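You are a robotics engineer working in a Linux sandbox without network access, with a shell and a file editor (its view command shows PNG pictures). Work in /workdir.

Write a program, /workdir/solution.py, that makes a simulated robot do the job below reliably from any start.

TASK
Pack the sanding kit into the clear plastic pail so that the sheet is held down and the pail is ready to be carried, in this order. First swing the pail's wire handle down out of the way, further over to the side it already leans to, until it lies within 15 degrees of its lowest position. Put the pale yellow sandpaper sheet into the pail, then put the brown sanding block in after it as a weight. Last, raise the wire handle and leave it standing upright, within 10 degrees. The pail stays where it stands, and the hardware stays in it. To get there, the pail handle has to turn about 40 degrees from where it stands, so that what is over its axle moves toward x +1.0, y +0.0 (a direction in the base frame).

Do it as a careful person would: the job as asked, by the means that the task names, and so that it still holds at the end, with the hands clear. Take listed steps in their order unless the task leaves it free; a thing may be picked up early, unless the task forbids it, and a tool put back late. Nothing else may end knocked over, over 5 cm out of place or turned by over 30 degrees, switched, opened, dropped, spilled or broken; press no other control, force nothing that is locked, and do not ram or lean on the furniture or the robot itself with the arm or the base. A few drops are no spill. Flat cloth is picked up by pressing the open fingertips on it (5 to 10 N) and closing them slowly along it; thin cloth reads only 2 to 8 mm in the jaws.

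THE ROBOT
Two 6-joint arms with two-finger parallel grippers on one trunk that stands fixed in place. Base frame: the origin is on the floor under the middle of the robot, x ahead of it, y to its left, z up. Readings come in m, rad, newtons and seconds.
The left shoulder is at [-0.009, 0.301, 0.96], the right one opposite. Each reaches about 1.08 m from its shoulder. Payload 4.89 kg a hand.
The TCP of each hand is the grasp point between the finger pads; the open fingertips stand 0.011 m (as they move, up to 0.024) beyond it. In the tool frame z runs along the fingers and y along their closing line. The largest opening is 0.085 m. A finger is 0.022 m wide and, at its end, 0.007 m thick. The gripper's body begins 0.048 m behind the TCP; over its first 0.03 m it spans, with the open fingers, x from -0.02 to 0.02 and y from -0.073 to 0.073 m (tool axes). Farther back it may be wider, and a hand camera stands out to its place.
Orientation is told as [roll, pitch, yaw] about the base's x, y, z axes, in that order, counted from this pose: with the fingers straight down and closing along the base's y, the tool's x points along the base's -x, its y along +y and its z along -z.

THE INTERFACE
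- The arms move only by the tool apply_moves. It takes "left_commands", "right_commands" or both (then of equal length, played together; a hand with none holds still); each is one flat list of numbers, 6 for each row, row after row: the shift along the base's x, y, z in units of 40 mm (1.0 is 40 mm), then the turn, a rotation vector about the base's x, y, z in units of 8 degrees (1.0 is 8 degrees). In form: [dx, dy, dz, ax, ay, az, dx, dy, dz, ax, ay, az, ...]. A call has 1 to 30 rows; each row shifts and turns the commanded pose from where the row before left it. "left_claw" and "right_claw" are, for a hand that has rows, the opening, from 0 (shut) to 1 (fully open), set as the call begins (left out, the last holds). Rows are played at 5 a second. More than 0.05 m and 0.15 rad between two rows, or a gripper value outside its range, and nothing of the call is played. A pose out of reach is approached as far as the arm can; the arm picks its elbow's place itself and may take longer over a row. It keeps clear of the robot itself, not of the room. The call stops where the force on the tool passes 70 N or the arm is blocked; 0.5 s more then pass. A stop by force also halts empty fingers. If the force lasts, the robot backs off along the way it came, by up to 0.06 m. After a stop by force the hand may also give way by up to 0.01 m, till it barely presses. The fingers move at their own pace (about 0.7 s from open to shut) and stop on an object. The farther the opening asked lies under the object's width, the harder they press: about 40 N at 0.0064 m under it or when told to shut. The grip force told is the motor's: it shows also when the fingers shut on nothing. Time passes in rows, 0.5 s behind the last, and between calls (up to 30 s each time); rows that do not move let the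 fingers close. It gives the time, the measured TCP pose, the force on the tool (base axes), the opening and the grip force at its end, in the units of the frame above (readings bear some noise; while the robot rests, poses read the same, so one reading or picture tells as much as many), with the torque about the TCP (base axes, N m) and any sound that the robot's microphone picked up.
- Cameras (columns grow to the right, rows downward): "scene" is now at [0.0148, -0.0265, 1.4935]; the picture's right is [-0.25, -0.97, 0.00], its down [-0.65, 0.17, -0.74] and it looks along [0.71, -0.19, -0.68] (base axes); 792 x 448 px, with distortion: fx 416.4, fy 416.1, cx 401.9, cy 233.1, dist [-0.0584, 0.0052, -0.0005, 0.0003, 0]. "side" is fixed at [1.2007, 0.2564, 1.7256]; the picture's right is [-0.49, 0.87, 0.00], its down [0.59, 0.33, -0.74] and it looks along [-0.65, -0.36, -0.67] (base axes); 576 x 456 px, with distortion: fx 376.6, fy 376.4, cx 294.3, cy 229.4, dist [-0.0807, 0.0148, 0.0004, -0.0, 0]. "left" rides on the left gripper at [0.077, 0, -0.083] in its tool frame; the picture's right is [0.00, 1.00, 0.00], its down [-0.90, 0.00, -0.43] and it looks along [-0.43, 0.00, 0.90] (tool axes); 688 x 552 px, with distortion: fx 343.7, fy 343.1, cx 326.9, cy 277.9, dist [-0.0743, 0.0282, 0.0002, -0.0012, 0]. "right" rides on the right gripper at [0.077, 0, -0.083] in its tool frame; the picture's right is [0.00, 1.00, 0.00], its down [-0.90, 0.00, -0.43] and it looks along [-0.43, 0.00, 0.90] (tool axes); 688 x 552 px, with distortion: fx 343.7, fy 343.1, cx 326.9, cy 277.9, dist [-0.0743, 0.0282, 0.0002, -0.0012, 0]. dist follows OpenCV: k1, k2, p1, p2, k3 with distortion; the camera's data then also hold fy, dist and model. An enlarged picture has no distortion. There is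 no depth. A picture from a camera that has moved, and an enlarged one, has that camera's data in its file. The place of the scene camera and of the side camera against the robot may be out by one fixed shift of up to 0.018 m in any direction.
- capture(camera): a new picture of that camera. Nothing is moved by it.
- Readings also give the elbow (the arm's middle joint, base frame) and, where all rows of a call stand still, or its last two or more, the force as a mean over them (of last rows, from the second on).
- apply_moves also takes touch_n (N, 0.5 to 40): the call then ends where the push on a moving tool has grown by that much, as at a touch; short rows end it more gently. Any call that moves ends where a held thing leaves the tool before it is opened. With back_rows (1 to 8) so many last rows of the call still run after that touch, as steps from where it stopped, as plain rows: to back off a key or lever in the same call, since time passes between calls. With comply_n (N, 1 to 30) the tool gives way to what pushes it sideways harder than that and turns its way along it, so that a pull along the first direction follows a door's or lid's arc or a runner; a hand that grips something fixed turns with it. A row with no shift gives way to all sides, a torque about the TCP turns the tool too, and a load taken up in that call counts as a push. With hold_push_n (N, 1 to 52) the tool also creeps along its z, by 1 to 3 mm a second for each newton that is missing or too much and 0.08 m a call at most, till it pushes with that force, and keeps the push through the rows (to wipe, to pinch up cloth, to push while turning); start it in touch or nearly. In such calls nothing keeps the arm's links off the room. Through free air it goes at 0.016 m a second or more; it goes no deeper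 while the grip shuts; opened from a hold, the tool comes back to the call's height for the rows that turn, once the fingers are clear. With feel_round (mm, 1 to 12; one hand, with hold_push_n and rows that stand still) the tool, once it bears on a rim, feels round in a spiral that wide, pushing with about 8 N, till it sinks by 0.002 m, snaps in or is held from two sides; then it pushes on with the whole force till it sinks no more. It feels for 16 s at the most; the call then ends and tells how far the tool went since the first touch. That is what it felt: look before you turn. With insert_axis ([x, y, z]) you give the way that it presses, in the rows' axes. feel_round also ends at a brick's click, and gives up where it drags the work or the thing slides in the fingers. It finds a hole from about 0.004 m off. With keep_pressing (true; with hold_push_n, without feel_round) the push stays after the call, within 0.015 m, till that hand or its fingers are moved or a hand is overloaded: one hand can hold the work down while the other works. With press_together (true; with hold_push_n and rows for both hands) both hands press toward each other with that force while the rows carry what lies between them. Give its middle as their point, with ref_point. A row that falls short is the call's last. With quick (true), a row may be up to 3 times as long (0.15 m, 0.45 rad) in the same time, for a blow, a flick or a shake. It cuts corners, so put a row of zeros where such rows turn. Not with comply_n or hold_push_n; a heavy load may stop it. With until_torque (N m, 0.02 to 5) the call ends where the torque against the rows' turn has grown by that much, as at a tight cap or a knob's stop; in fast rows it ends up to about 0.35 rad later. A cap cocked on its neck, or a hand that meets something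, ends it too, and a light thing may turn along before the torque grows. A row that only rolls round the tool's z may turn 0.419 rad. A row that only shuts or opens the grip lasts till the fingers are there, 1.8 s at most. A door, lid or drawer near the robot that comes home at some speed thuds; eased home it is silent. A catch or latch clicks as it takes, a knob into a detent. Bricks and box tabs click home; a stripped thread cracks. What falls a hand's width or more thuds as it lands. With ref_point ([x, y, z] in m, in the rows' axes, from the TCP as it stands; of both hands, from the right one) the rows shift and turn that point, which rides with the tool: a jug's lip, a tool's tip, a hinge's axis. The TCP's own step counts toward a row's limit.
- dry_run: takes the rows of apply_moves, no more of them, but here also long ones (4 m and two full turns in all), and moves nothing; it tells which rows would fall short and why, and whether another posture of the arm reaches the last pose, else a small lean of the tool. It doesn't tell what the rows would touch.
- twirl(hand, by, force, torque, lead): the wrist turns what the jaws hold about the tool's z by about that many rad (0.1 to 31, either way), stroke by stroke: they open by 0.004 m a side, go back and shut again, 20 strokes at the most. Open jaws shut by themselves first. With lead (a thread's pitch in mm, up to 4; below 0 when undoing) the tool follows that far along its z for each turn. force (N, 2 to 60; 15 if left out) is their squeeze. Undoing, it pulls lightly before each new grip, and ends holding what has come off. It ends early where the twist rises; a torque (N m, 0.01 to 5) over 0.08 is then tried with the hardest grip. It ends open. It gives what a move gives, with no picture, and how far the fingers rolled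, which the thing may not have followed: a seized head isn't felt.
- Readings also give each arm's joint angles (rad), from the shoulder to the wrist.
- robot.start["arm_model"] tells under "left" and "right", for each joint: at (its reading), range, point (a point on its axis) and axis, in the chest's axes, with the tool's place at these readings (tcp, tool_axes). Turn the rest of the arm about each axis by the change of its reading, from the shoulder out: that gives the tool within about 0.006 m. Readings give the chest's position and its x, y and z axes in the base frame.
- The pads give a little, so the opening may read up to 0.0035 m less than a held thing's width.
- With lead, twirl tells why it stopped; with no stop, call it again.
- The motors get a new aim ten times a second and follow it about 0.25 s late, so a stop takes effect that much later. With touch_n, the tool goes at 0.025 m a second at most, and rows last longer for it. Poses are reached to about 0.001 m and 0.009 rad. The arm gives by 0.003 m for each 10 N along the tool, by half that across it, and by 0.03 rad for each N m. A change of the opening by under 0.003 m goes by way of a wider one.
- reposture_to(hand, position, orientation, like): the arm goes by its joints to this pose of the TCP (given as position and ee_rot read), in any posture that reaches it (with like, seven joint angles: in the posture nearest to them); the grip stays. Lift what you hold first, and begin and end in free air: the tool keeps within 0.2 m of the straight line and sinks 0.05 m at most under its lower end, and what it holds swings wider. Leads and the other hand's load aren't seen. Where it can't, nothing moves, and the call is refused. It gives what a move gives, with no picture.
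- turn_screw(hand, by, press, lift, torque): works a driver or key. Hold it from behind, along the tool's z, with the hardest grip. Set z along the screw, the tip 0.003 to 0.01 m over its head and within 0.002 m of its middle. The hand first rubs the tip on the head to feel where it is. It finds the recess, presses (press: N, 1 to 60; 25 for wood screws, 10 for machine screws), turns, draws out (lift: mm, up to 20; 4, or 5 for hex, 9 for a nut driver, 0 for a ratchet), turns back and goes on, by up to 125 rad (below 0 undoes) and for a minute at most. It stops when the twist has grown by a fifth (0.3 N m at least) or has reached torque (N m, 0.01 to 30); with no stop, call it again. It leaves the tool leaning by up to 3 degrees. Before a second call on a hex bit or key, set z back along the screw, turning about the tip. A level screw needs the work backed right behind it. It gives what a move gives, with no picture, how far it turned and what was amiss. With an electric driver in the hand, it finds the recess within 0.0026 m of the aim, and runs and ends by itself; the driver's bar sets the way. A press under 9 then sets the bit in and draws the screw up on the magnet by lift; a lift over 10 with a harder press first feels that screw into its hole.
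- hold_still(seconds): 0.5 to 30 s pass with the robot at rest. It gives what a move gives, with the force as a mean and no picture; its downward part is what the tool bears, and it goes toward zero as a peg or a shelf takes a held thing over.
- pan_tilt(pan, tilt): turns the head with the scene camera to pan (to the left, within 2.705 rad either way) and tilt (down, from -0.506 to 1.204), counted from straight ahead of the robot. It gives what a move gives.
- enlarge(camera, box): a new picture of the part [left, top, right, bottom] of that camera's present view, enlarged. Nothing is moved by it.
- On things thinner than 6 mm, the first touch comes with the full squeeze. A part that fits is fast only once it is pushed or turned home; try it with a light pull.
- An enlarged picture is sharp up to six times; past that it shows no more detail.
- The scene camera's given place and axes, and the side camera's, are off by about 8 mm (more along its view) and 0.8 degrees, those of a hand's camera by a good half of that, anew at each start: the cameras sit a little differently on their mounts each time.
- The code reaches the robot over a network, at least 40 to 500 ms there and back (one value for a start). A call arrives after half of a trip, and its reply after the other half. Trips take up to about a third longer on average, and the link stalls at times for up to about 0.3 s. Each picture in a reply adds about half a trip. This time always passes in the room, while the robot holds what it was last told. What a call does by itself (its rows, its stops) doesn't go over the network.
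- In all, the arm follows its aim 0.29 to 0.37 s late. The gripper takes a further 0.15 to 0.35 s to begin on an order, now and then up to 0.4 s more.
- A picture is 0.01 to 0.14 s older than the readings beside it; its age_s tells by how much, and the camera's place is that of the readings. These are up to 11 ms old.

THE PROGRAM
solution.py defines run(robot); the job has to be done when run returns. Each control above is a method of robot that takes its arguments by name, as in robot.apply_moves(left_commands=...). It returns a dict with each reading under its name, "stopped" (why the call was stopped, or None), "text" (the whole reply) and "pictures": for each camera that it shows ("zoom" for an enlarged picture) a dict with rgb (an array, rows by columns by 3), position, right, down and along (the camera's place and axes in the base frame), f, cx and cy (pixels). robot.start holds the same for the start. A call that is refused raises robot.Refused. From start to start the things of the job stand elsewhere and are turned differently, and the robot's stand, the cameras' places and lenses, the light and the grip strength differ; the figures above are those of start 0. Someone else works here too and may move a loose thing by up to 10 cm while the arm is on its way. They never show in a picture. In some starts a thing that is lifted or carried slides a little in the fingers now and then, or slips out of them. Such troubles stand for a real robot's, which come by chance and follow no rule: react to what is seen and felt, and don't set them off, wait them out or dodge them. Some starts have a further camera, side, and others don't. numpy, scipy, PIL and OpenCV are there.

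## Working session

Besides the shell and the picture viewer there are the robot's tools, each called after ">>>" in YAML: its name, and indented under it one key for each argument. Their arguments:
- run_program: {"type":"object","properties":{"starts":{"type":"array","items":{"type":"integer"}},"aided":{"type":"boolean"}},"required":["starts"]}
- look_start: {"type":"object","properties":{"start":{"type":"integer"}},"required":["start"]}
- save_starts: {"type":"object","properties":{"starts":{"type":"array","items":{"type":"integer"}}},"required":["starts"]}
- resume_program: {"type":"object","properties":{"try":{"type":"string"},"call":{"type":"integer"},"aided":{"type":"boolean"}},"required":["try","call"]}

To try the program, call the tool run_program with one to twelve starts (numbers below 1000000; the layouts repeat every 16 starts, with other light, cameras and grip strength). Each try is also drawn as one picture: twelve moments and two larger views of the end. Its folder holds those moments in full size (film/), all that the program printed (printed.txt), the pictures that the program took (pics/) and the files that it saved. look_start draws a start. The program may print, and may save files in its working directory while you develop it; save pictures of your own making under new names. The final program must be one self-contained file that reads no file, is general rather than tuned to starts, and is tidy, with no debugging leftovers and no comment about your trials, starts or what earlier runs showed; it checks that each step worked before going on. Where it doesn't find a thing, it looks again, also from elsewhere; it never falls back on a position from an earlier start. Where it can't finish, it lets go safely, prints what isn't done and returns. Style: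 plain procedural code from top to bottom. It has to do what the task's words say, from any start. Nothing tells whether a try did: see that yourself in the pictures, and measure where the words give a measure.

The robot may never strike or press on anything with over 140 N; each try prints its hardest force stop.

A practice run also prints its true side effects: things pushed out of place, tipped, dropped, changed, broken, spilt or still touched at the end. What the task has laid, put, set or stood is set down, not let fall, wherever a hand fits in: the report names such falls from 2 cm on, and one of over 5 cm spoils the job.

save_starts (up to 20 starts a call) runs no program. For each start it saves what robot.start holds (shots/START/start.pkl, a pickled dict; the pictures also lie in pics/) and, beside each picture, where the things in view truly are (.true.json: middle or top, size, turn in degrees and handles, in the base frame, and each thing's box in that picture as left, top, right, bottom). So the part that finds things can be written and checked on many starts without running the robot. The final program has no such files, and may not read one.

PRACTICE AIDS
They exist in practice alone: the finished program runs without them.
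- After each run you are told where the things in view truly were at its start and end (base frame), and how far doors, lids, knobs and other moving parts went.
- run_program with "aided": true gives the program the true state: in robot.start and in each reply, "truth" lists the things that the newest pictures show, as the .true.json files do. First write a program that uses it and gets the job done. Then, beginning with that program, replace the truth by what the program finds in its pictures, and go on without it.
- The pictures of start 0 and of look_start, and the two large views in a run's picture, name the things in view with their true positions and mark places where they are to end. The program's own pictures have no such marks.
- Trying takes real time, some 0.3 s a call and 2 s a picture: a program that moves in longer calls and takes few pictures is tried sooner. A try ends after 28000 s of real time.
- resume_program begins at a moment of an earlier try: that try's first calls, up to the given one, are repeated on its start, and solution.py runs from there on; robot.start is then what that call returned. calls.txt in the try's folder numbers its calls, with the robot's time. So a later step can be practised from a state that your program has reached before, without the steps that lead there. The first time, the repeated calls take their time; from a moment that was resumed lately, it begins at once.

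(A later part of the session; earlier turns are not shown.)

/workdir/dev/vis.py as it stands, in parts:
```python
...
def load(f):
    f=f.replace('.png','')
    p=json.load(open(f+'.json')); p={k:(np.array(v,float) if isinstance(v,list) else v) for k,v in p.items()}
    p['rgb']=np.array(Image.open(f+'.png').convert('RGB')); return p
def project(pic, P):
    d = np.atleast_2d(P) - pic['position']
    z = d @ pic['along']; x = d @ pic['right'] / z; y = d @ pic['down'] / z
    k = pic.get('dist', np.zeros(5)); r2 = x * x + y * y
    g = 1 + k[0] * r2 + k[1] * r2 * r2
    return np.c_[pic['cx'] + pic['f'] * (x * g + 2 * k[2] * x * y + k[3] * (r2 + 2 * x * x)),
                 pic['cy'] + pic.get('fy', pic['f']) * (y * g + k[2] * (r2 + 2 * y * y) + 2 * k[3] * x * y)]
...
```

>>> run_program:
  starts: [1,3]
  aided: true

```text
start 1: the program ran to its end; ended at 154 s after 92 calls; force stops 0; side effects: none; picture: runs/008_start1/film.png
truly, at the start (base frame, m): pail handle middle [0.642, -0.247, 1.203], turned to 35.0 degrees (shut -80.0, open 80.0); sandpaper sheet middle [0.94, 0.02, 0.9]; clear pail middle [0.57, -0.245, 1.012], turned 88.0 degrees; sanding block middle [0.625, 0.109, 0.915], turned -72.0 degrees
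truly, at the end (base frame, m): pail handle middle [0.572, -0.244, 1.226], turned to -1.1 degrees (shut -80.0, open 80.0); sandpaper sheet middle [0.568, -0.223, 0.912]; clear pail middle [0.575, -0.244, 1.012], turned 89.0 degrees; sanding block middle [0.575, -0.228, 0.927], turned -91.0 degrees; number 2 battery pack middle [0.475, -0.535, 0.925], turned 95.0 degrees; number 3 battery pack middle [0.57, -0.445, 0.925], turned -170.0 degrees; angle bracket middle [0.543, -0.303, 0.934], turned 111.0 degrees
truly, parts that move: pail handle turns from -80 (shut) to 80 (open) degrees: 35 at the start, -1.1 to 80 on the way, -1.1 at the end; tape measure lock slides from 0 (shut) to 10 (open) mm: 0 at the start, 0 to 0 on the way, 0 at the end; tape measure hook slides from 0 (shut) to 1000 (open) mm: -0 at the start, -0 to -0 on the way, -0 at the end
, -0.245, 1.012], 88.0), 'sanding b': ([0.571, -0.228, 0.927], -92.0)}
  t119.6 l n6 {} p[0.5695, -0.2267, 1.0693] r[0.0, -0.3, 88.1] F[-0.4, 0.1, -0.3] o0.0760 g0  
  look 30 left put_in<run {'pail hand': ([0.695, -0.248, 1.122], 80.0), 'sandpaper': ([0.564, -0.224, 0.912], None), 'clear pai': ([0.57, -0.245, 1.012], 88.0), 'sanding b': ([0.571, -0.228, 0.927], -92.0)}
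  t122.3 l n8 {} p[0.5714, -0.2276, 1.2107] r[-2.5, 15.0, 88.4] F[-0.1, 0.3, 0.3] o0.0760 g0  
  t124.0 l n2 {'left_claw': 1.0} p[0.5716, -0.2276, 1.2106] r[-2.4, 15.0, 88.4] F[0.3, 0.2, 0.8] o0.0853 g0  
  look 31 left put_in<run {'pail hand': ([0.695, -0.248, 1.122], 80.0), 'sandpaper': ([0.564, -0.224, 0.912], None), 'clear pai': ([0.57, -0.245, 1.012], 88.0), 'sanding b': ([0.571, -0.228, 0.927], -92.0)}
  t128.8 l n18 {} p[0.4203, 0.4493, 1.3194] r[-0.3, 0.1, -0.2] F[0.9, 0.5, 0.4] o0.0853 g0  
  t132.4 r n14 {'right_claw': 1.0} p[0.609, -0.2756, 1.3203] r[-0.1, 15.1, -91.5] F[-0.2, -0.8, 0.4] o0.0851 g0  
  look 32 right swing_handle<run {'pail hand': ([0.695, -0.248, 1.122], 80.0), 'sandpaper': ([0.564, -0.224, 0.912], None), 'clear pai': ([0.57, -0.245, 1.012], 88.0), 'sanding b': ([0.571, -0.228, 0.927], -92.0)}
slant 65
  t134.7 r n5 {'right_claw': 0.35} p[0.7257, -0.2497, 1.1719] r[-14.7, -0.1, -91.9] F[0.3, 0.1, 0.1] o0.0296 g0  
  look 33 right swing_handle<run {'pail hand': ([0.695, -0.248, 1.122], 80.0), 'sandpaper': ([0.564, -0.224, 0.912], None), 'clear pai': ([0.57, -0.245, 1.012], 88.0), 'sanding b': ([0.571, -0.228, 0.927], -92.0)}
  t136.6 r n4 {} p[0.7158, -0.25, 1.1337] r[-15.0, -0.1, -91.6] F[-0.6, -0.6, -0.5] o0.0296 g0  
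  t138.3 r n2 {'right_claw': 0.1} p[0.7155, -0.25, 1.1337] r[-15.0, -0.1, -91.6] F[-1.0, 0.0, -0.2] o0.0119 g12  
sleeve 0.0119
  t143.0 r n19 {} p[0.5631, -0.2446, 1.2492] r[64.7, -0.1, -91.6] F[0.4, 0.1, -4.4] o0.0119 g12  
  t145.5 r n2 {'right_claw': 0.35} p[0.5632, -0.2446, 1.2492] r[64.6, -0.1, -91.7] F[-0.4, -0.2, -0.7] o0.0300 g0  
  t146.9 r n3 {} p[0.5254, -0.2431, 1.2674] r[65.1, -0.3, -91.7] F[0.7, -0.3, 0.2] o0.0300 g0  
  t150.0 r n11 {'right_claw': 1.0} p[0.6088, -0.276, 1.3207] r[0.4, 15.0, -92.1] F[0.3, 0.6, 0.7] o0.0852 g0  
  look 34 right swing_handle<run {'pail hand': ([0.572, -0.244, 1.226], -1.1), 'sandpaper': ([0.568, -0.223, 0.912], None), 'clear pai': ([0.575, -0.244, 1.012], 89.0), 'sanding b': ([0.575, -0.228, 0.927], -91.0)}
  t153.9 r n14 {} p[0.4199, -0.4493, 1.3188] r[-0.3, -0.1, 0.1] F[-1.2, -0.2, 0.8] o0.0852 g0

start 3: the program ran to its end; ended at 159 s after 107 calls; force stops 0; side effects: none; picture: runs/008_start3/film.png
truly, at the start (base frame, m): pail handle middle [0.592, -0.147, 1.203], turned to 35.0 degrees (shut -80.0, open 80.0); sandpaper sheet middle [0.89, 0.12, 0.9]; clear pail middle [0.52, -0.145, 1.012], turned 88.0 degrees; sanding block middle [0.735, 0.19, 0.915], turned -10.0 degrees; angle bracket middle [0.488, -0.204, 0.934], turned 110.0 degrees; coach bolt middle [0.466, -0.103, 0.916], turned 82.0 degrees
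truly, at the end (base frame, m): pail handle middle [0.523, -0.143, 1.226], turned to -0.3 degrees (shut -80.0, open 80.0); sandpaper sheet middle [0.518, -0.123, 0.91]; clear pail middle [0.523, -0.143, 1.012], turned 88.0 degrees; sanding block middle [0.526, -0.122, 0.928], turned 88.0 degrees; number 2 battery pack middle [0.425, -0.435, 0.925], turned 95.0 degrees; number 3 battery pack middle [0.52, -0.345, 0.925], turned -170.0 degrees; water pump pliers middle [0.524, -0.524, 0.908], turned 170.0 degrees; number 1 battery pack middle [0.6, -0.435, 0.925], turned 172.0 degrees
truly, parts that move: pail handle turns from -80 (shut) to 80 (open) degrees: 35 at the start, -0.4 to 80 on the way, -0.3 at the end; tape measure lock slides from 0 (shut) to 10 (open) mm: 0 at the start, 0 to 0 on the way, 0 at the end; tape measure hook slides from 0 (shut) to 1000 (open) mm: -0 at the start, -0 to -0 on the way, -0 at the end; cordless drill chuck turns from 0 (shut) to 360 (open) degrees: 0 at the start, 0 to 0 on the way, 0 at the end; cordless drill clutch ring turns from 0 (shut) to 270 (open) degrees: 270 at the start, 270 to 270 on the way, 270 at the end
0.1256, 1.2097] r[0.0, 12.3, 88.2] F[0.2, 0.2, -0.2] o0.0760 g0  
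  t126.7 l n2 {'left_claw': 1.0} p[0.522, -0.1256, 1.2095] r[0.0, 12.3, 88.2] F[0.1, 0.6, -0.5] o0.0847 g0  
  look 31 left put_in<run {'pail hand': ([0.645, -0.147, 1.122], 80.0), 'sandpaper': ([0.515, -0.124, 0.91], None), 'clear pai': ([0.521, -0.144, 1.012], 89.0), 'sanding b': ([0.523, -0.123, 0.928], 88.0)}
  t130.6 l n15 {} p[0.4219, 0.4503, 1.3174] r[-0.1, -0.1, -0.1] F[0.4, 0.2, -0.3] o0.0847 g0  
  t131.5 l n1 {} p[0.4207, 0.4507, 1.3206] r[0.2, 0.0, 0.0] F[0.6, 1.0, 0.0] o0.0847 g0  
  t135.0 r n14 {'right_claw': 1.0} p[0.559, -0.1737, 1.3198] r[-0.3, 15.0, -91.7] F[0.4, 1.2, -0.1] o0.0851 g0  
  look 32 right swing_handle<run {'pail hand': ([0.645, -0.147, 1.122], 80.0), 'sandpaper': ([0.515, -0.124, 0.91], None), 'clear pai': ([0.521, -0.144, 1.012], 89.0), 'sanding b': ([0.523, -0.123, 0.928], 88.0)}
slant 60
  t137.8 r n5 {'right_claw': 0.35} p[0.6814, -0.1498, 1.1746] r[-19.7, -0.1, -92.0] F[-0.7, 0.3, 0.0] o0.0297 g0  
  t139.5 r n1 {'right_claw': 0.35} p[0.6809, -0.1488, 1.1695] r[-19.8, -0.1, -91.5] F[-0.4, -0.1, -0.4] o0.0297 g0  
  look 33 right swing_handle<run {'pail hand': ([0.645, -0.147, 1.122], 80.0), 'sandpaper': ([0.515, -0.124, 0.91], None), 'clear pai': ([0.521, -0.144, 1.012], 89.0), 'sanding b': ([0.523, -0.123, 0.928], 88.0)}
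  t141.2 r n4 {} p[0.6687, -0.1481, 1.1335] r[-20.0, 0.3, -91.5] F[0.8, 0.5, 0.3] o0.0297 g0  
  t142.9 r n2 {'right_claw': 0.1} p[0.6688, -0.1481, 1.1335] r[-20.1, 0.3, -91.5] F[-2.4, -0.7, 2.0] o0.0114 g7  
sleeve 0.0114
  t147.5 r n19 {} p[0.5138, -0.143, 1.2499] r[60.0, 0.1, -91.9] F[-0.5, 0.0, 0.0] o0.0114 g7  
  t149.2 r n2 {'right_claw': 0.35} p[0.514, -0.1431, 1.25] r[60.1, 0.1, -91.9] F[0.2, -0.8, -0.2] o0.0299 g0  
  t150.4 r n3 {} p[0.478, -0.1434, 1.27] r[60.1, 0.1, -91.8] F[-0.5, 0.2, -0.3] o0.0299 g0  
  t153.3 r n10 {'right_claw': 1.0} p[0.5623, -0.1762, 1.3192] r[-0.1, 14.9, -91.8] F[-0.1, 0.5, 1.0] o0.0852 g0  
  t154.2 r n1 {'right_claw': 1.0} p[0.5596, -0.1751, 1.3216] r[0.0, 14.9, -91.8] F[-0.6, -0.4, -0.6] o0.0852 g0  
  look 34 right swing_handle<run {'pail hand': ([0.523, -0.143, 1.226], -0.3), 'sandpaper': ([0.518, -0.123, 0.91], None), 'clear pai': ([0.523, -0.143, 1.012], 88.0), 'sanding b': ([0.526, -0.122, 0.928], 88.0)}
  t157.9 r n14 {} p[0.4175, -0.4487, 1.3198] r[-0.1, 0.1, 0.4] F[-0.6, -0.2, -0.3] o0.0852 g0  
  t158.8 r n1 {} p[0.4199, -0.4488, 1.3187] r[-0.3, 0.2, -0.1] F[-0.8, -0.1, 0.1] o0.0852 g0
```

```bash
cd /workdir; ls runs; ls runs/*start3 | head -50
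```

```text
002_start0
003_start0
004_start0
005_start0
006_start0
007_start0
008_start1
008_start3
calls.txt
film
film.png
look_00.pkl
look_01.pkl
look_02.pkl
look_03.pkl
look_04.pkl
look_05.pkl
look_06.pkl
look_07.pkl
look_08.pkl
look_09.pkl
look_10.pkl
look_11.pkl
look_12.pkl
look_13.pkl
look_14.pkl
look_15.pkl
look_16.pkl
look_17.pkl
look_18.pkl
look_19.pkl
look_20.pkl
look_21.pkl
look_22.pkl
look_23.pkl
look_24.pkl
look_25.pkl
look_26.pkl
look_27.pkl
look_28.pkl
look_29.pkl
look_30.pkl
look_31.pkl
look_32.pkl
look_33.pkl
look_34.pkl
pics
printed.txt
solution.py
```

```bash
cd /workdir; cat > dev/looks.py <<'E'
import sys,pickle,numpy as np
from PIL import Image, ImageDraw
# usage: looks.py cols W run:n,n,n ...
cols=int(sys.argv[1]); W=int(sys.argv[2]); H=int(W*.8); ims=[]
for a in sys.argv[3:]:
    run,ns=a.split(':')
    for n in ns.split(','):
        d=pickle.load(open(f'runs/{run}/look_{int(n):02d}.pkl','rb')); p=d['pic']; rgb=p['rgb'].copy()
        import cv2
        e=cv2.morphologyEx(p['free'],cv2.MORPH_GRADIENT,np.ones((2,2)))>0; rgb[e]=(0,160,255)
        im=Image.fromarray(rgb).resize((W,H),Image.LANCZOS); ImageDraw.Draw(im).text((3,3),f"{run} {n} {d['tag']}",fill=(0,255,0)); ims.append(im)
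m=Image.new('RGB',(W*cols,H*((len(ims)+cols-1)//cols)))
for k,im in enumerate(ims): m.paste(im,(W*(k%cols),H*(k//cols)))
m.save('m.png')
E
python3 dev/looks.py 5 320 008_start1:10,11,12,13,14,15,16,17,18,20,21,22,23,24,25,26,27,28,30,31 008_start3:15,17,20,28,30
for r in 008_start1 008_start3; do grep -E "^(left|right|bench|PINCH)" runs/$r/printed.txt;  grep -E "touch_n|hold_push" -A0 runs/$r/printed.txt | cut -c1-150; done
```

```text
PINCH 0.048
left [ 0.33 -0.02 -0.28] [ 0.8 -0.4 -0.3] 1003
right [ 0.11 -0.19  0.03] [3.2 2.2 4.7] 279
bench 0.8999263741301377
  t53.8 l n6 {'touch_n': 4} p[0.9374, 0.0251, 0.9247] r[0.1, 20.9, 117.8] F[0.4, -0.8, 1.0] o0.0482 g0 stopped in row 4 (left hand): the force on the 
  t55.6 l n2 {'hold_push_n': 7, 'left_claw': 0.42} p[0.9376, 0.024, 0.9261] r[0.0, 21.4, 117.7] F[-0.4, 0.2, 9.6] o0.0363 g2  
  t57.5 l n2 {'hold_push_n': 7, 'left_claw': 0.28} p[0.9377, 0.0242, 0.927] r[0.0, 21.3, 117.8] F[0.5, -0.1, 7.7] o0.0244 g2  
  t60.0 l n2 {'hold_push_n': 7, 'left_claw': 0.14} p[0.9371, 0.0243, 0.9272] r[0.0, 21.3, 117.7] F[-1.7, -0.7, 8.5] o0.0125 g0  
  t62.5 l n2 {'hold_push_n': 7, 'left_claw': 0.0} p[0.9378, 0.0249, 0.9272] r[-0.2, 21.2, 117.6] F[-0.8, -0.7, 6.7] o0.0018 g37  
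--
  t78.6 l n15 {'touch_n': 3} p[0.5698, -0.2262, 0.9426] r[0.0, 0.1, 88.1] F[0.1, -0.5, 0.5] o0.0018 g37  
--
  t99.5 l n9 {'touch_n': 5} p[0.6244, 0.1107, 0.927] r[0.1, 0.1, 107.8] F[0.0, -0.5, 0.5] o0.0851 g0  
--
  t115.0 l n19 {'touch_n': 5} p[0.5707, -0.2269, 0.9464] r[-0.1, 0.2, 88.5] F[-0.4, -0.3, 2.3] o0.0620 g37 stopped in row 16 (left hand): the force on
PINCH 0.07
left [-0.07 -0.13 -0.48] [-6.2 -1.5 -3.2] 630
right [ 0.4   0.23 -0.45] [ 0.7 -1.4  3.9] 360
bench 0.8999392369425384
  t55.2 l n6 {'touch_n': 4} p[0.8901, 0.1219, 0.9171] r[0.0, 0.0, 118.0] F[0.2, -0.4, -0.1] o0.0703 g0 stopped in row 5 (left hand): the force on the 
  t56.9 l n2 {'hold_push_n': 7, 'left_claw': 0.68} p[0.8897, 0.122, 0.9199] r[0.0, 0.2, 118.0] F[0.2, -1.4, 7.5] o0.0591 g3  
  t58.8 l n2 {'hold_push_n': 7, 'left_claw': 0.54} p[0.8898, 0.1219, 0.9226] r[0.0, 0.4, 118.0] F[-0.4, 0.2, 8.4] o0.0454 g2  
  t60.3 l n2 {'hold_push_n': 7, 'left_claw': 0.4} p[0.8897, 0.1219, 0.9241] r[0.0, 0.2, 118.0] F[-0.7, 0.1, 7.3] o0.0337 g1  
  t62.0 l n2 {'hold_push_n': 7, 'left_claw': 0.26} p[0.8897, 0.122, 0.925] r[0.0, 0.4, 117.9] F[-0.9, -0.9, 7.7] o0.0218 g1  
  t63.8 l n2 {'hold_push_n': 7, 'left_claw': 0.12} p[0.8899, 0.1219, 0.9253] r[-0.1, 0.4, 118.0] F[-2.0, -0.3, 8.3] o0.0095 g2  
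  t65.1 l n2 {'hold_push_n': 7, 'left_claw': 0.0} p[0.8897, 0.1217, 0.9254] r[-0.2, 0.5, 118.0] F[-0.7, -0.2, 6.4] o0.0027 g10  
--
  t79.7 l n15 {'touch_n': 3} p[0.5218, -0.1253, 0.9409] r[-0.2, -0.1, 88.2] F[-0.7, 0.0, -0.3] o0.0017 g8  
--
  t101.6 l n9 {'touch_n': 5} p[0.7342, 0.191, 0.9275] r[0.0, 0.0, -10.1] F[-0.1, -0.9, 0.0] o0.0850 g0  
--
  t118.2 l n19 {'touch_n': 5} p[0.5225, -0.1241, 0.941] r[-0.2, -0.1, 88.5] F[-0.7, 0.4, -0.3] o0.0620 g27 stopped in row 17 (left hand): the force on
```

View /workdir/m.png

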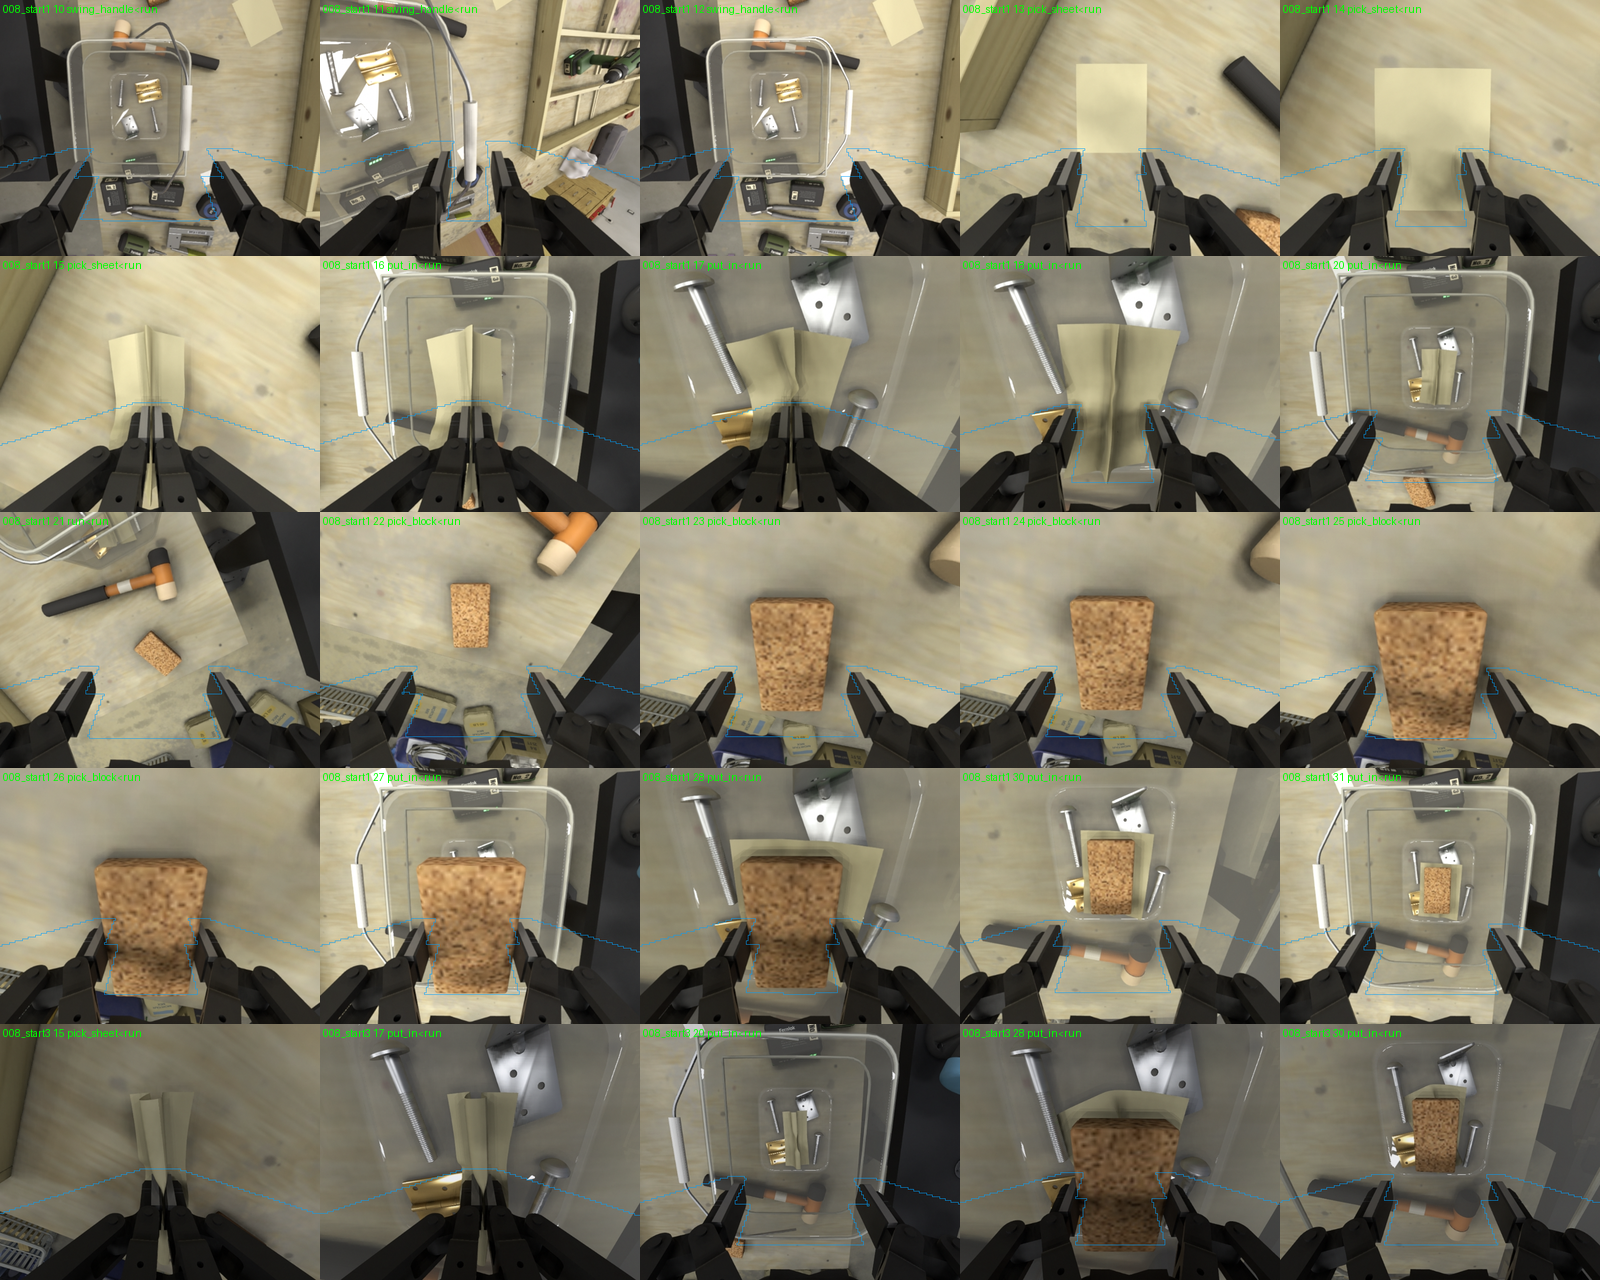

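```bash
cd /workdir; cat > dev/chroma.py <<'E'
import sys; sys.path.insert(0,'/workdir/dev')
from vis import *
np.set_printoptions(precision=3,suppress=True)
def ch(rgb):
    l=np.log(cv2.GaussianBlur(rgb.astype(np.float32),(0,0),1.5)+4)
    return np.dstack([l[...,1]-l[...,0],l[...,1]-l[...,2],l[...,1]])
for i in range(16):
  for cam in ('left',):
    p=load(f'shots/{i}/pics/000_{cam}'); T={t['name']:t for t in json.load(open(f'shots/{i}/pics/000_scene.true.json'))['things']}
    c=ch(p['rgb'])
    def at(P):
        uv=np.clip(project(p,P).astype(int),0,[p['rgb'].shape[1]-1,p['rgb'].shape[0]-1]); return c[uv[:,1],uv[:,0]]
    g=np.array([(x,y,0) for x in np.linspace(-1,1,9) for y in np.linspace(-1,1,9)])
    s=np.array(T['sandpaper sheet']['centre']); b=np.array(T['sanding block']['centre'])+[0,0,.015]
    tb=at(s+[-.3,0.03,0]+g*[.22,.1,0]); m=np.median(tb,0)
    print(i,cam,'table',m,'p10-90',np.percentile(tb-m,10,0)[:2],np.percentile(tb-m,90,0)[:2],'sheet',np.median(at(s+g*.025),0)-m,'block',np.median(at(b+g*.015),0)-m)
import pickle
ims=[]
for r,n in [('008_start1',0),('008_start1',13),('008_start1',14),('008_start1',20),('008_start1',30),('008_start3',2),('008_start3',13),('008_start3',14),('008_start3',20),('008_start3',30)]:
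    p=pickle.load(open(f'runs/{r}/look_{n:02d}.pkl','rb'))['pic']; c=ch(p['rgb']); m=np.median(c[:340].reshape(-1,3),0); d=c-m
    ims.append(np.vstack([cv2.resize(a,(320,256),interpolation=cv2.INTER_AREA) for a in (p['rgb'],np.clip(128+np.dstack([-d[...,0]*900,d[...,1]*500+d[...,0]*500,-d[...,1]*500]),0,255).astype(np.uint8))]))
Image.fromarray(np.vstack([np.hstack(ims[:5]),np.hstack(ims[5:])])).save('m.png')
E
python3 dev/chroma.py
```

```text
0 left table [-0.107  0.185  5.068] p10-90 [-0.047 -0.034] [0.009 0.046] sheet [0.011 0.045 0.217] block [-0.19   0.215 -0.048]
1 left table [-0.047  0.176  5.285] p10-90 [-0.035 -0.035] [0.008 0.049] sheet [0.009 0.048 0.221] block [-0.189  0.215 -0.057]
2 left table [-0.048  0.165  5.084] p10-90 [-0.121 -0.034] [0.008 0.084] sheet [0.008 0.044 0.196] block [-0.192  0.211 -0.06 ]
3 left table [-0.039  0.139  4.96 ] p10-90 [-0.193 -0.035] [0.011 0.208] sheet [0.008 0.041 0.175] block [-0.199  0.214 -0.081]
4 left table [-0.084  0.176  5.059] p10-90 [-0.087 -0.036] [0.009 0.055] sheet [0.009 0.039 0.196] block [-0.194  0.214 -0.064]
5 left table [-0.025  0.159  5.079] p10-90 [-0.166 -0.034] [0.009 0.169] sheet [0.008 0.048 0.194] block [-0.191  0.208 -0.086]
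6 left table [-0.031  0.16   5.13 ] p10-90 [-0.059 -0.033] [0.007 0.041] sheet [0.009 0.039 0.23 ] block [-0.192  0.207 -0.042]
7 left table [-0.022  0.094  5.03 ] p10-90 [-0.061 -0.031] [0.009 0.043] sheet [0.007 0.054 0.22 ] block [-0.192  0.209 -0.06 ]
8 left table [0.    0.121 5.004] p10-90 [-0.015 -0.036] [0.008 0.039] sheet [0.007 0.053 0.164] block [-0.195  0.217 -0.07 ]
9 left table [-0.051  0.146  4.909] p10-90 [-0.038 -0.034] [0.008 0.042] sheet [0.009 0.047 0.172] block [-0.195  0.222 -0.078]
10 left table [-0.022  0.072  4.899] p10-90 [-0.07  -0.038] [0.011 0.041] sheet [0.008 0.048 0.175] block [-0.197  0.217 -0.088]
11 left table [-0.077  0.163  4.909] p10-90 [-0.06  -0.035] [0.01 0.05] sheet [0.01  0.041 0.212] block [-0.192  0.214 -0.055]
12 left table [-0.021  0.101  5.045] p10-90 [-0.026 -0.033] [0.01  0.043] sheet [0.008 0.052 0.211] block [-0.196  0.215 -0.06 ]
13 left table [-0.054  0.115  5.093] p10-90 [-0.096 -0.034] [0.009 0.091] sheet [0.008 0.049 0.187] block [-0.194  0.216 -0.072]
14 left table [-0.073  0.175  5.064] p10-90 [-0.065 -0.038] [0.01  0.056] sheet [0.009 0.046 0.221] block [-0.195  0.218 -0.063]
15 left table [0.001 0.11  5.099] p10-90 [-0.04  -0.029] [0.011 0.054] sheet [0.007 0.053 0.202] block [-0.19   0.21  -0.046]
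```

View /workdir/m.png

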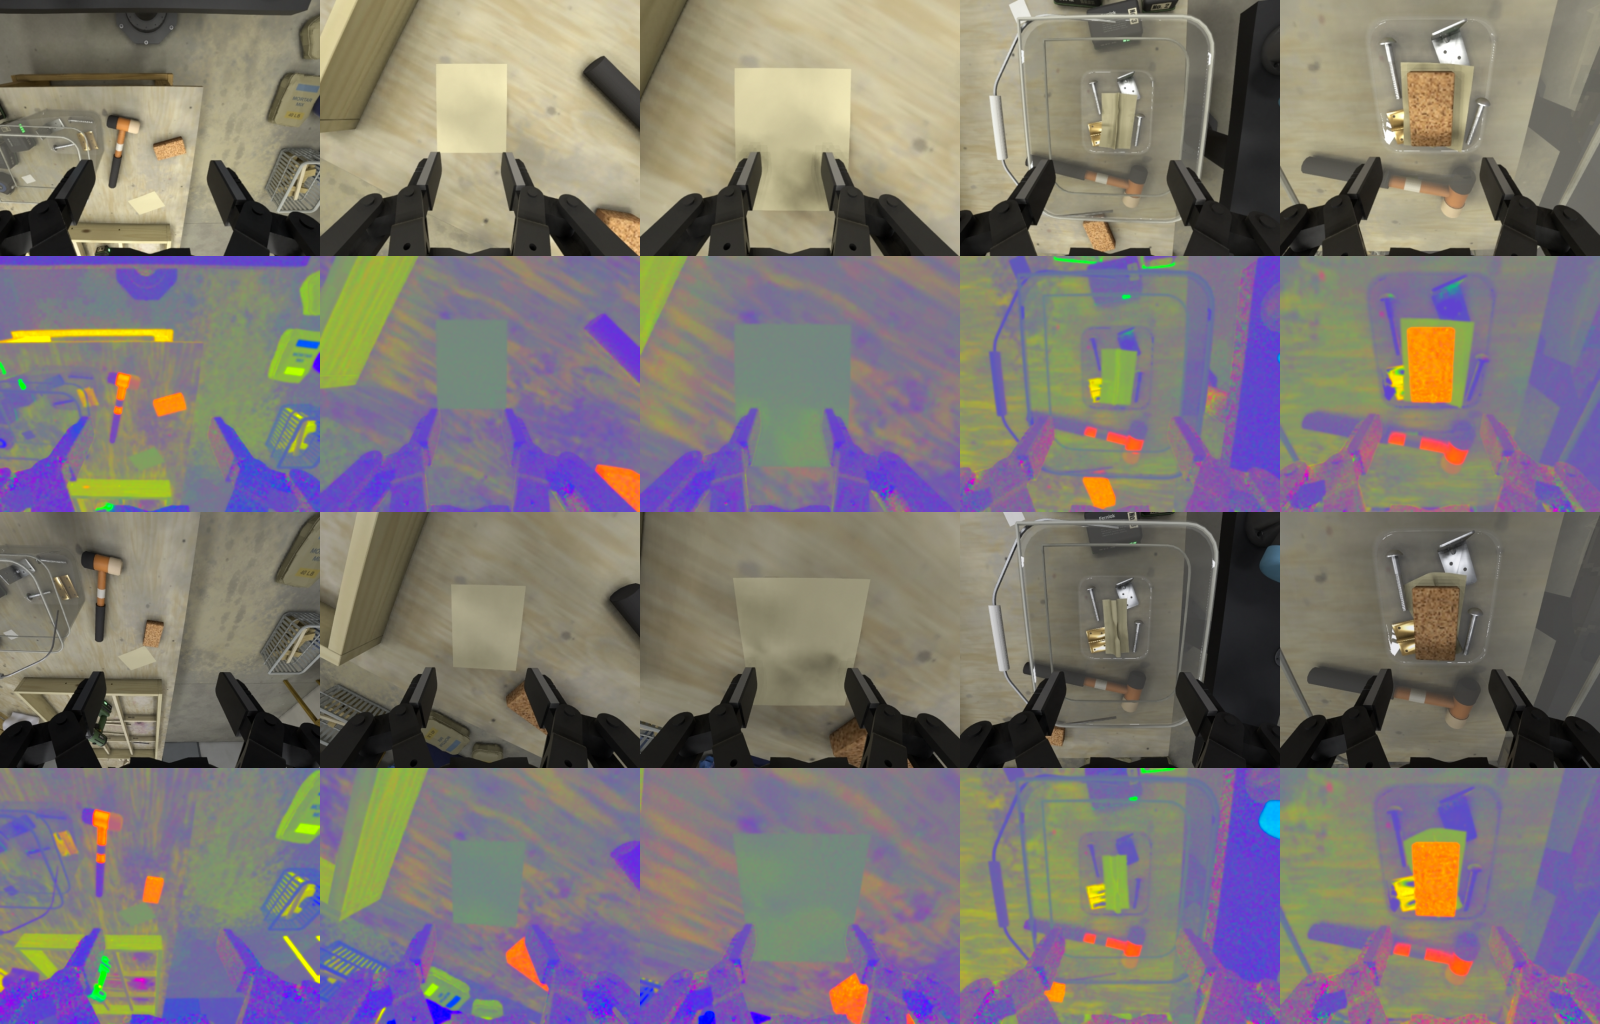

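```bash
cd /workdir && ls -la . src dev runs shots | head -120 && cat src/a_head.py src/b_motion.py
```

```text
.:
total 9296
drwxr-xr-x  8 agent agent    4096 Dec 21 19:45 .
drwxr-xr-x 22 root  root     4096 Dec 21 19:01 ..
drwxr-xr-x  2 agent agent    4096 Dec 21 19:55 dev
-rw-r--r--  1 agent agent 2014468 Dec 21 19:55 m.png
-rw-r--r--  1 agent agent 3672335 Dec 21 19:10 m_scene0.png
-rw-r--r--  1 agent agent 3769628 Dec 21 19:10 m_scene1.png
drwxr-xr-x  2 agent agent    4096 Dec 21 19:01 pics
drwxr-xr-x 10 agent agent    4096 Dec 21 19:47 runs
drwxr-xr-x 18 agent agent    4096 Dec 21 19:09 shots
-rw-r--r--  1 agent agent     531 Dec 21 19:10 show_truth.py
-rw-r--r--  1 agent agent   20109 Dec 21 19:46 solution.py
drwxr-xr-x  2 agent agent    4096 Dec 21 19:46 src
drwxr-xr-x  3 agent agent    4096 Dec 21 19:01 start0

dev:
total 84
drwxr-xr-x 2 agent agent 4096 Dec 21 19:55 .
drwxr-xr-x 8 agent agent 4096 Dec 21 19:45 ..
-rw-r--r-- 1 agent agent 3262 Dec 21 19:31 base.py
-rw-r--r-- 1 agent agent  196 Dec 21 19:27 c0.pkl
-rw-r--r-- 1 agent agent 2587 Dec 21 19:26 cal.py
-rw-r--r-- 1 agent agent  478 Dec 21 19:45 chk_reach.py
-rw-r--r-- 1 agent agent 1620 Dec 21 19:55 chroma.py
-rw-r--r-- 1 agent agent 1083 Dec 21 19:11 e1.py
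-rw-r--r-- 1 agent agent  978 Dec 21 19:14 e2.py
-rw-r--r-- 1 agent agent 2467 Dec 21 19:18 e3.py
-rw-r--r-- 1 agent agent 2913 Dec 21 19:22 e4.py
-rw-r--r-- 1 agent agent 2683 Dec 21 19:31 e5.py
-rw-r--r-- 1 agent agent 2119 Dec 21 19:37 e6.py
-rw-r--r-- 1 agent agent 1489 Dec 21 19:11 kin.py
-rw-r--r-- 1 agent agent  740 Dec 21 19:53 looks.py
-rw-r--r-- 1 agent agent 1271 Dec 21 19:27 model.py
-rw-r--r-- 1 agent agent  503 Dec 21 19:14 mont.py
-rw-r--r-- 1 agent agent  790 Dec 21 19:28 reach.py
-rw-r--r-- 1 agent agent 1636 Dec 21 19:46 stubs.py
-rw-r--r-- 1 agent agent  522 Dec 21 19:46 truthfind.py
-rw-r--r-- 1 agent agent 1393 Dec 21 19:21 vis.py

runs:
total 40
drwxr-xr-x 10 agent agent 4096 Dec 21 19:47 .
drwxr-xr-x  8 agent agent 4096 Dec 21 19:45 ..
drwxr-xr-x  4 agent agent 4096 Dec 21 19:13 002_start0
drwxr-xr-x  4 agent agent 4096 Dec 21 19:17 003_start0
drwxr-xr-x  4 agent agent 4096 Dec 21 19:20 004_start0
drwxr-xr-x  4 agent agent 4096 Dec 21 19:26 005_start0
drwxr-xr-x  4 agent agent 4096 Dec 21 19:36 006_start0
drwxr-xr-x  4 agent agent 4096 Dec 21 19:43 007_start0
drwxr-xr-x  4 agent agent 4096 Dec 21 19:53 008_start1
drwxr-xr-x  4 agent agent 4096 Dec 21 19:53 008_start3

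shots:
total 72
drwxr-xr-x 18 agent agent 4096 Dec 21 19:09 .
drwxr-xr-x  8 agent agent 4096 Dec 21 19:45 ..
drwxr-xr-x  3 agent agent 4096 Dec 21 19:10 0
drwxr-xr-x  3 agent agent 4096 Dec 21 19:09 1
drwxr-xr-x  3 agent agent 4096 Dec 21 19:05 10
drwxr-xr-x  3 agent agent 4096 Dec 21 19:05 11
drwxr-xr-x  3 agent agent 4096 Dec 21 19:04 12
drwxr-xr-x  3 agent agent 4096 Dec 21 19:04 13
drwxr-xr-x  3 agent agent 4096 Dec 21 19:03 14
drwxr-xr-x  3 agent agent 4096 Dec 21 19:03 15
drwxr-xr-x  3 agent agent 4096 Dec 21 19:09 2
drwxr-xr-x  3 agent agent 4096 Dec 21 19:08 3
drwxr-xr-x  3 agent agent 4096 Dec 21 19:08 4
drwxr-xr-x  3 agent agent 4096 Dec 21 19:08 5
drwxr-xr-x  3 agent agent 4096 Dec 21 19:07 6
drwxr-xr-x  3 agent agent 4096 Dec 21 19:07 7
drwxr-xr-x  3 agent agent 4096 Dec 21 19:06 8
drwxr-xr-x  3 agent agent 4096 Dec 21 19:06 9

src:
total 36
drwxr-xr-x 2 agent agent 4096 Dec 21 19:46 .
drwxr-xr-x 8 agent agent 4096 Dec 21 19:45 ..
-rw-r--r-- 1 agent agent  944 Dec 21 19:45 a_head.py
-rw-r--r-- 1 agent agent 4802 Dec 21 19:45 b_motion.py
-rw-r--r-- 1 agent agent 5758 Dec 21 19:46 c_camera.py
-rw-r--r-- 1 agent agent 6447 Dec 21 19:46 e_task.py
"""Pack the sanding kit into the pail: handle down, sheet in, block on it, handle up.

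Lengths are in m and angles in degrees. A pose is [x, y, z, roll, pitch, yaw].
"""
import itertools

import cv2
import numpy as np
from scipy.optimize import least_squares
from scipy.spatial.transform import Rotation

# The pail. Heights count from the bench; "along" is the direction of the handle's axle.
RIM_ALONG, RIM_ACROSS, RIM_HEIGHT = 0.125, 0.106, 0.2235
AXLE_HEIGHT, HANDLE_RADIUS, HANDLE_LOWEST = 0.200, 0.146, 80.0
SLEEVE_LENGTH, SLEEVE_WIDTH = 0.082, 0.012

# The things to pack.
SHEET = (0.14, 0.11)
BLOCK = (0.11, 0.062, 0.03)

# The robot.
SIDE = {"left": 1, "right": -1}
FULL_OPENING = 0.085
ARM_SPAN, ARM_OFFSET, WRIST_LINK, TOOL_LENGTH = 0.809, 0.127, 0.100, 0.242
WRIST_TURN = 165.0
FINGERS_DOWN = np.diag([-1.0, 1.0, -1.0])
UP = np.array([0.0, 0.0, 1.0])

state = {}


class Trouble(Exception):
    """A step did not go as planned."""


# ---------------------------------------------------------------- poses and reach

def heading(angle):
    return np.array([np.cos(np.radians(angle)), np.sin(np.radians(angle)), 0.0])


def bearing(vector):
    return np.degrees(np.arctan2(vector[1], vector[0]))


def wrap(angle, period=360.0):
    return (angle + period / 2) % period - period / 2


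def at_height(point, height):
    """The point that lies so high above the bench, over or under the given one."""
    return np.array([point[0], point[1], state["bench"] + height])


def tool_axes(pose):
    return Rotation.from_euler("xyz", pose[3:], degrees=True).as_matrix() @ FINGERS_DOWN


def backed_off(pose, distance):
    return np.r_[pose[:3] - distance * tool_axes(pose)[:, 2], pose[3:]]


def tip_length(opening):
    """How far the fingertips stand beyond the TCP at this opening."""
    return 0.024 - 0.013 * (opening / FULL_OPENING) ** 2.3


def arm_bearing(hand, point):
    """The direction in which the arm lies when its wrist is over the point."""
    out = np.asarray(point[:2]) - state["shoulder"][hand][:2]
    return bearing(out) + SIDE[hand] * np.degrees(np.arcsin(min(1.0, ARM_OFFSET / np.linalg.norm(out))))


def wrist_yaw(hand, point, yaw):
    """The same yaw, counted from the middle of the wrist's range."""
    middle = arm_bearing(hand, point)
    return middle + wrap(yaw - middle)


def in_reach(hand, pose):
    fingers = tool_axes(pose)[:, 2]
    wrist = pose[:3] - TOOL_LENGTH * fingers
    direction = arm_bearing(hand, wrist)
    link = np.cross(fingers, heading(direction + 90))
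    forearm_end = wrist - WRIST_LINK * link / np.linalg.norm(link)
    span = np.sum((forearm_end - state["shoulder"][hand]) ** 2) - ARM_OFFSET ** 2
    return span <= ARM_SPAN ** 2 and abs(wrap(pose[5] - direction)) <= WRIST_TURN


def reaching(hand, point, yaw, pitch=0.0):
    """The pose at this point, leaning outward no more than the arm's length asks for."""
    yaw = wrist_yaw(hand, point, yaw)
    out = heading(bearing(point - state["shoulder"][hand]) - yaw)
    for lean in range(60):
        pose = np.r_[point, lean * out[1], pitch - lean * out[0], yaw]
        if in_reach(hand, pose):
            return pose
    raise Trouble("a place is out of the %s arm's reach" % hand)


# ---------------------------------------------------------------- moving

def pose_of(hand):
    point = np.array(state["reading"][hand + "_position"], float)
    roll, pitch, yaw = np.degrees(state["reading"][hand + "_ee_rot"])
    return np.r_[point, roll, pitch, wrist_yaw(hand, point, yaw)]


def opening_of(hand):
    return state["reading"][hand + "_opening"]


def rows_through(poses, step):
    """The rows that lead from the first pose through all the others."""
    rows = []
    for start, end in zip(poses, poses[1:]):
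        change = end - start
        count = int(max(np.linalg.norm(change[:3]) / step, np.abs(change[3:]).sum() / 8)) + 1
        for i in range(count):
            before, after = start + change * i / count, start + change * (i + 1) / count
            turn = Rotation.from_matrix(tool_axes(after) @ tool_axes(before).T).as_rotvec(degrees=True)
            rows.append(np.r_[change[:3] / count / 0.04, turn / 8])
    return rows


def play(robot, rows, opening=None, **options):
    """Play each hand's rows together; tell why they were stopped, if they were."""
    count = max(len(own) for own in rows.values())
    for first in range(0, count, 30):
        call = dict(options)
        for hand, own in rows.items():
            padded = own + [np.zeros(6)] * (count - len(own))
            call[hand + "_commands"] = np.ravel(padded[first:first + 30]).tolist()
            if opening is not None:
                call[hand + "_claw"] = float(np.clip(opening / FULL_OPENING, 0, 1))
        state["reading"] = robot.apply_moves(**call)
        if state["reading"]["stopped"]:
            return state["reading"]["stopped"]
    return None


def move(robot, hand, *poses, step=0.04, opening=None):
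    """Go through the poses in free air and make sure that the hand arrives."""
    for way in (poses, poses[-1:]):
        stopped = play(robot, {hand: rows_through([pose_of(hand), *way], step)}, opening)
        miss = np.linalg.norm(pose_of(hand)[:3] - poses[-1][:3])
        if stopped or miss > 0.015:
            raise Trouble("the %s hand did not arrive: %s" % (hand, stopped or "it fell short"))
        if miss < 0.002:
            return


def feel(robot, hand, pose, force):
    """Go slowly toward the pose; tell whether something ended the move."""
    return bool(play(robot, {hand: rows_through([pose_of(hand), pose], 0.004)}, touch_n=force))


def set_opening(robot, hand, opening, **options):
    play(robot, {hand: [np.zeros(6)] * 2}, opening, **options)
    return opening_of(hand)
```

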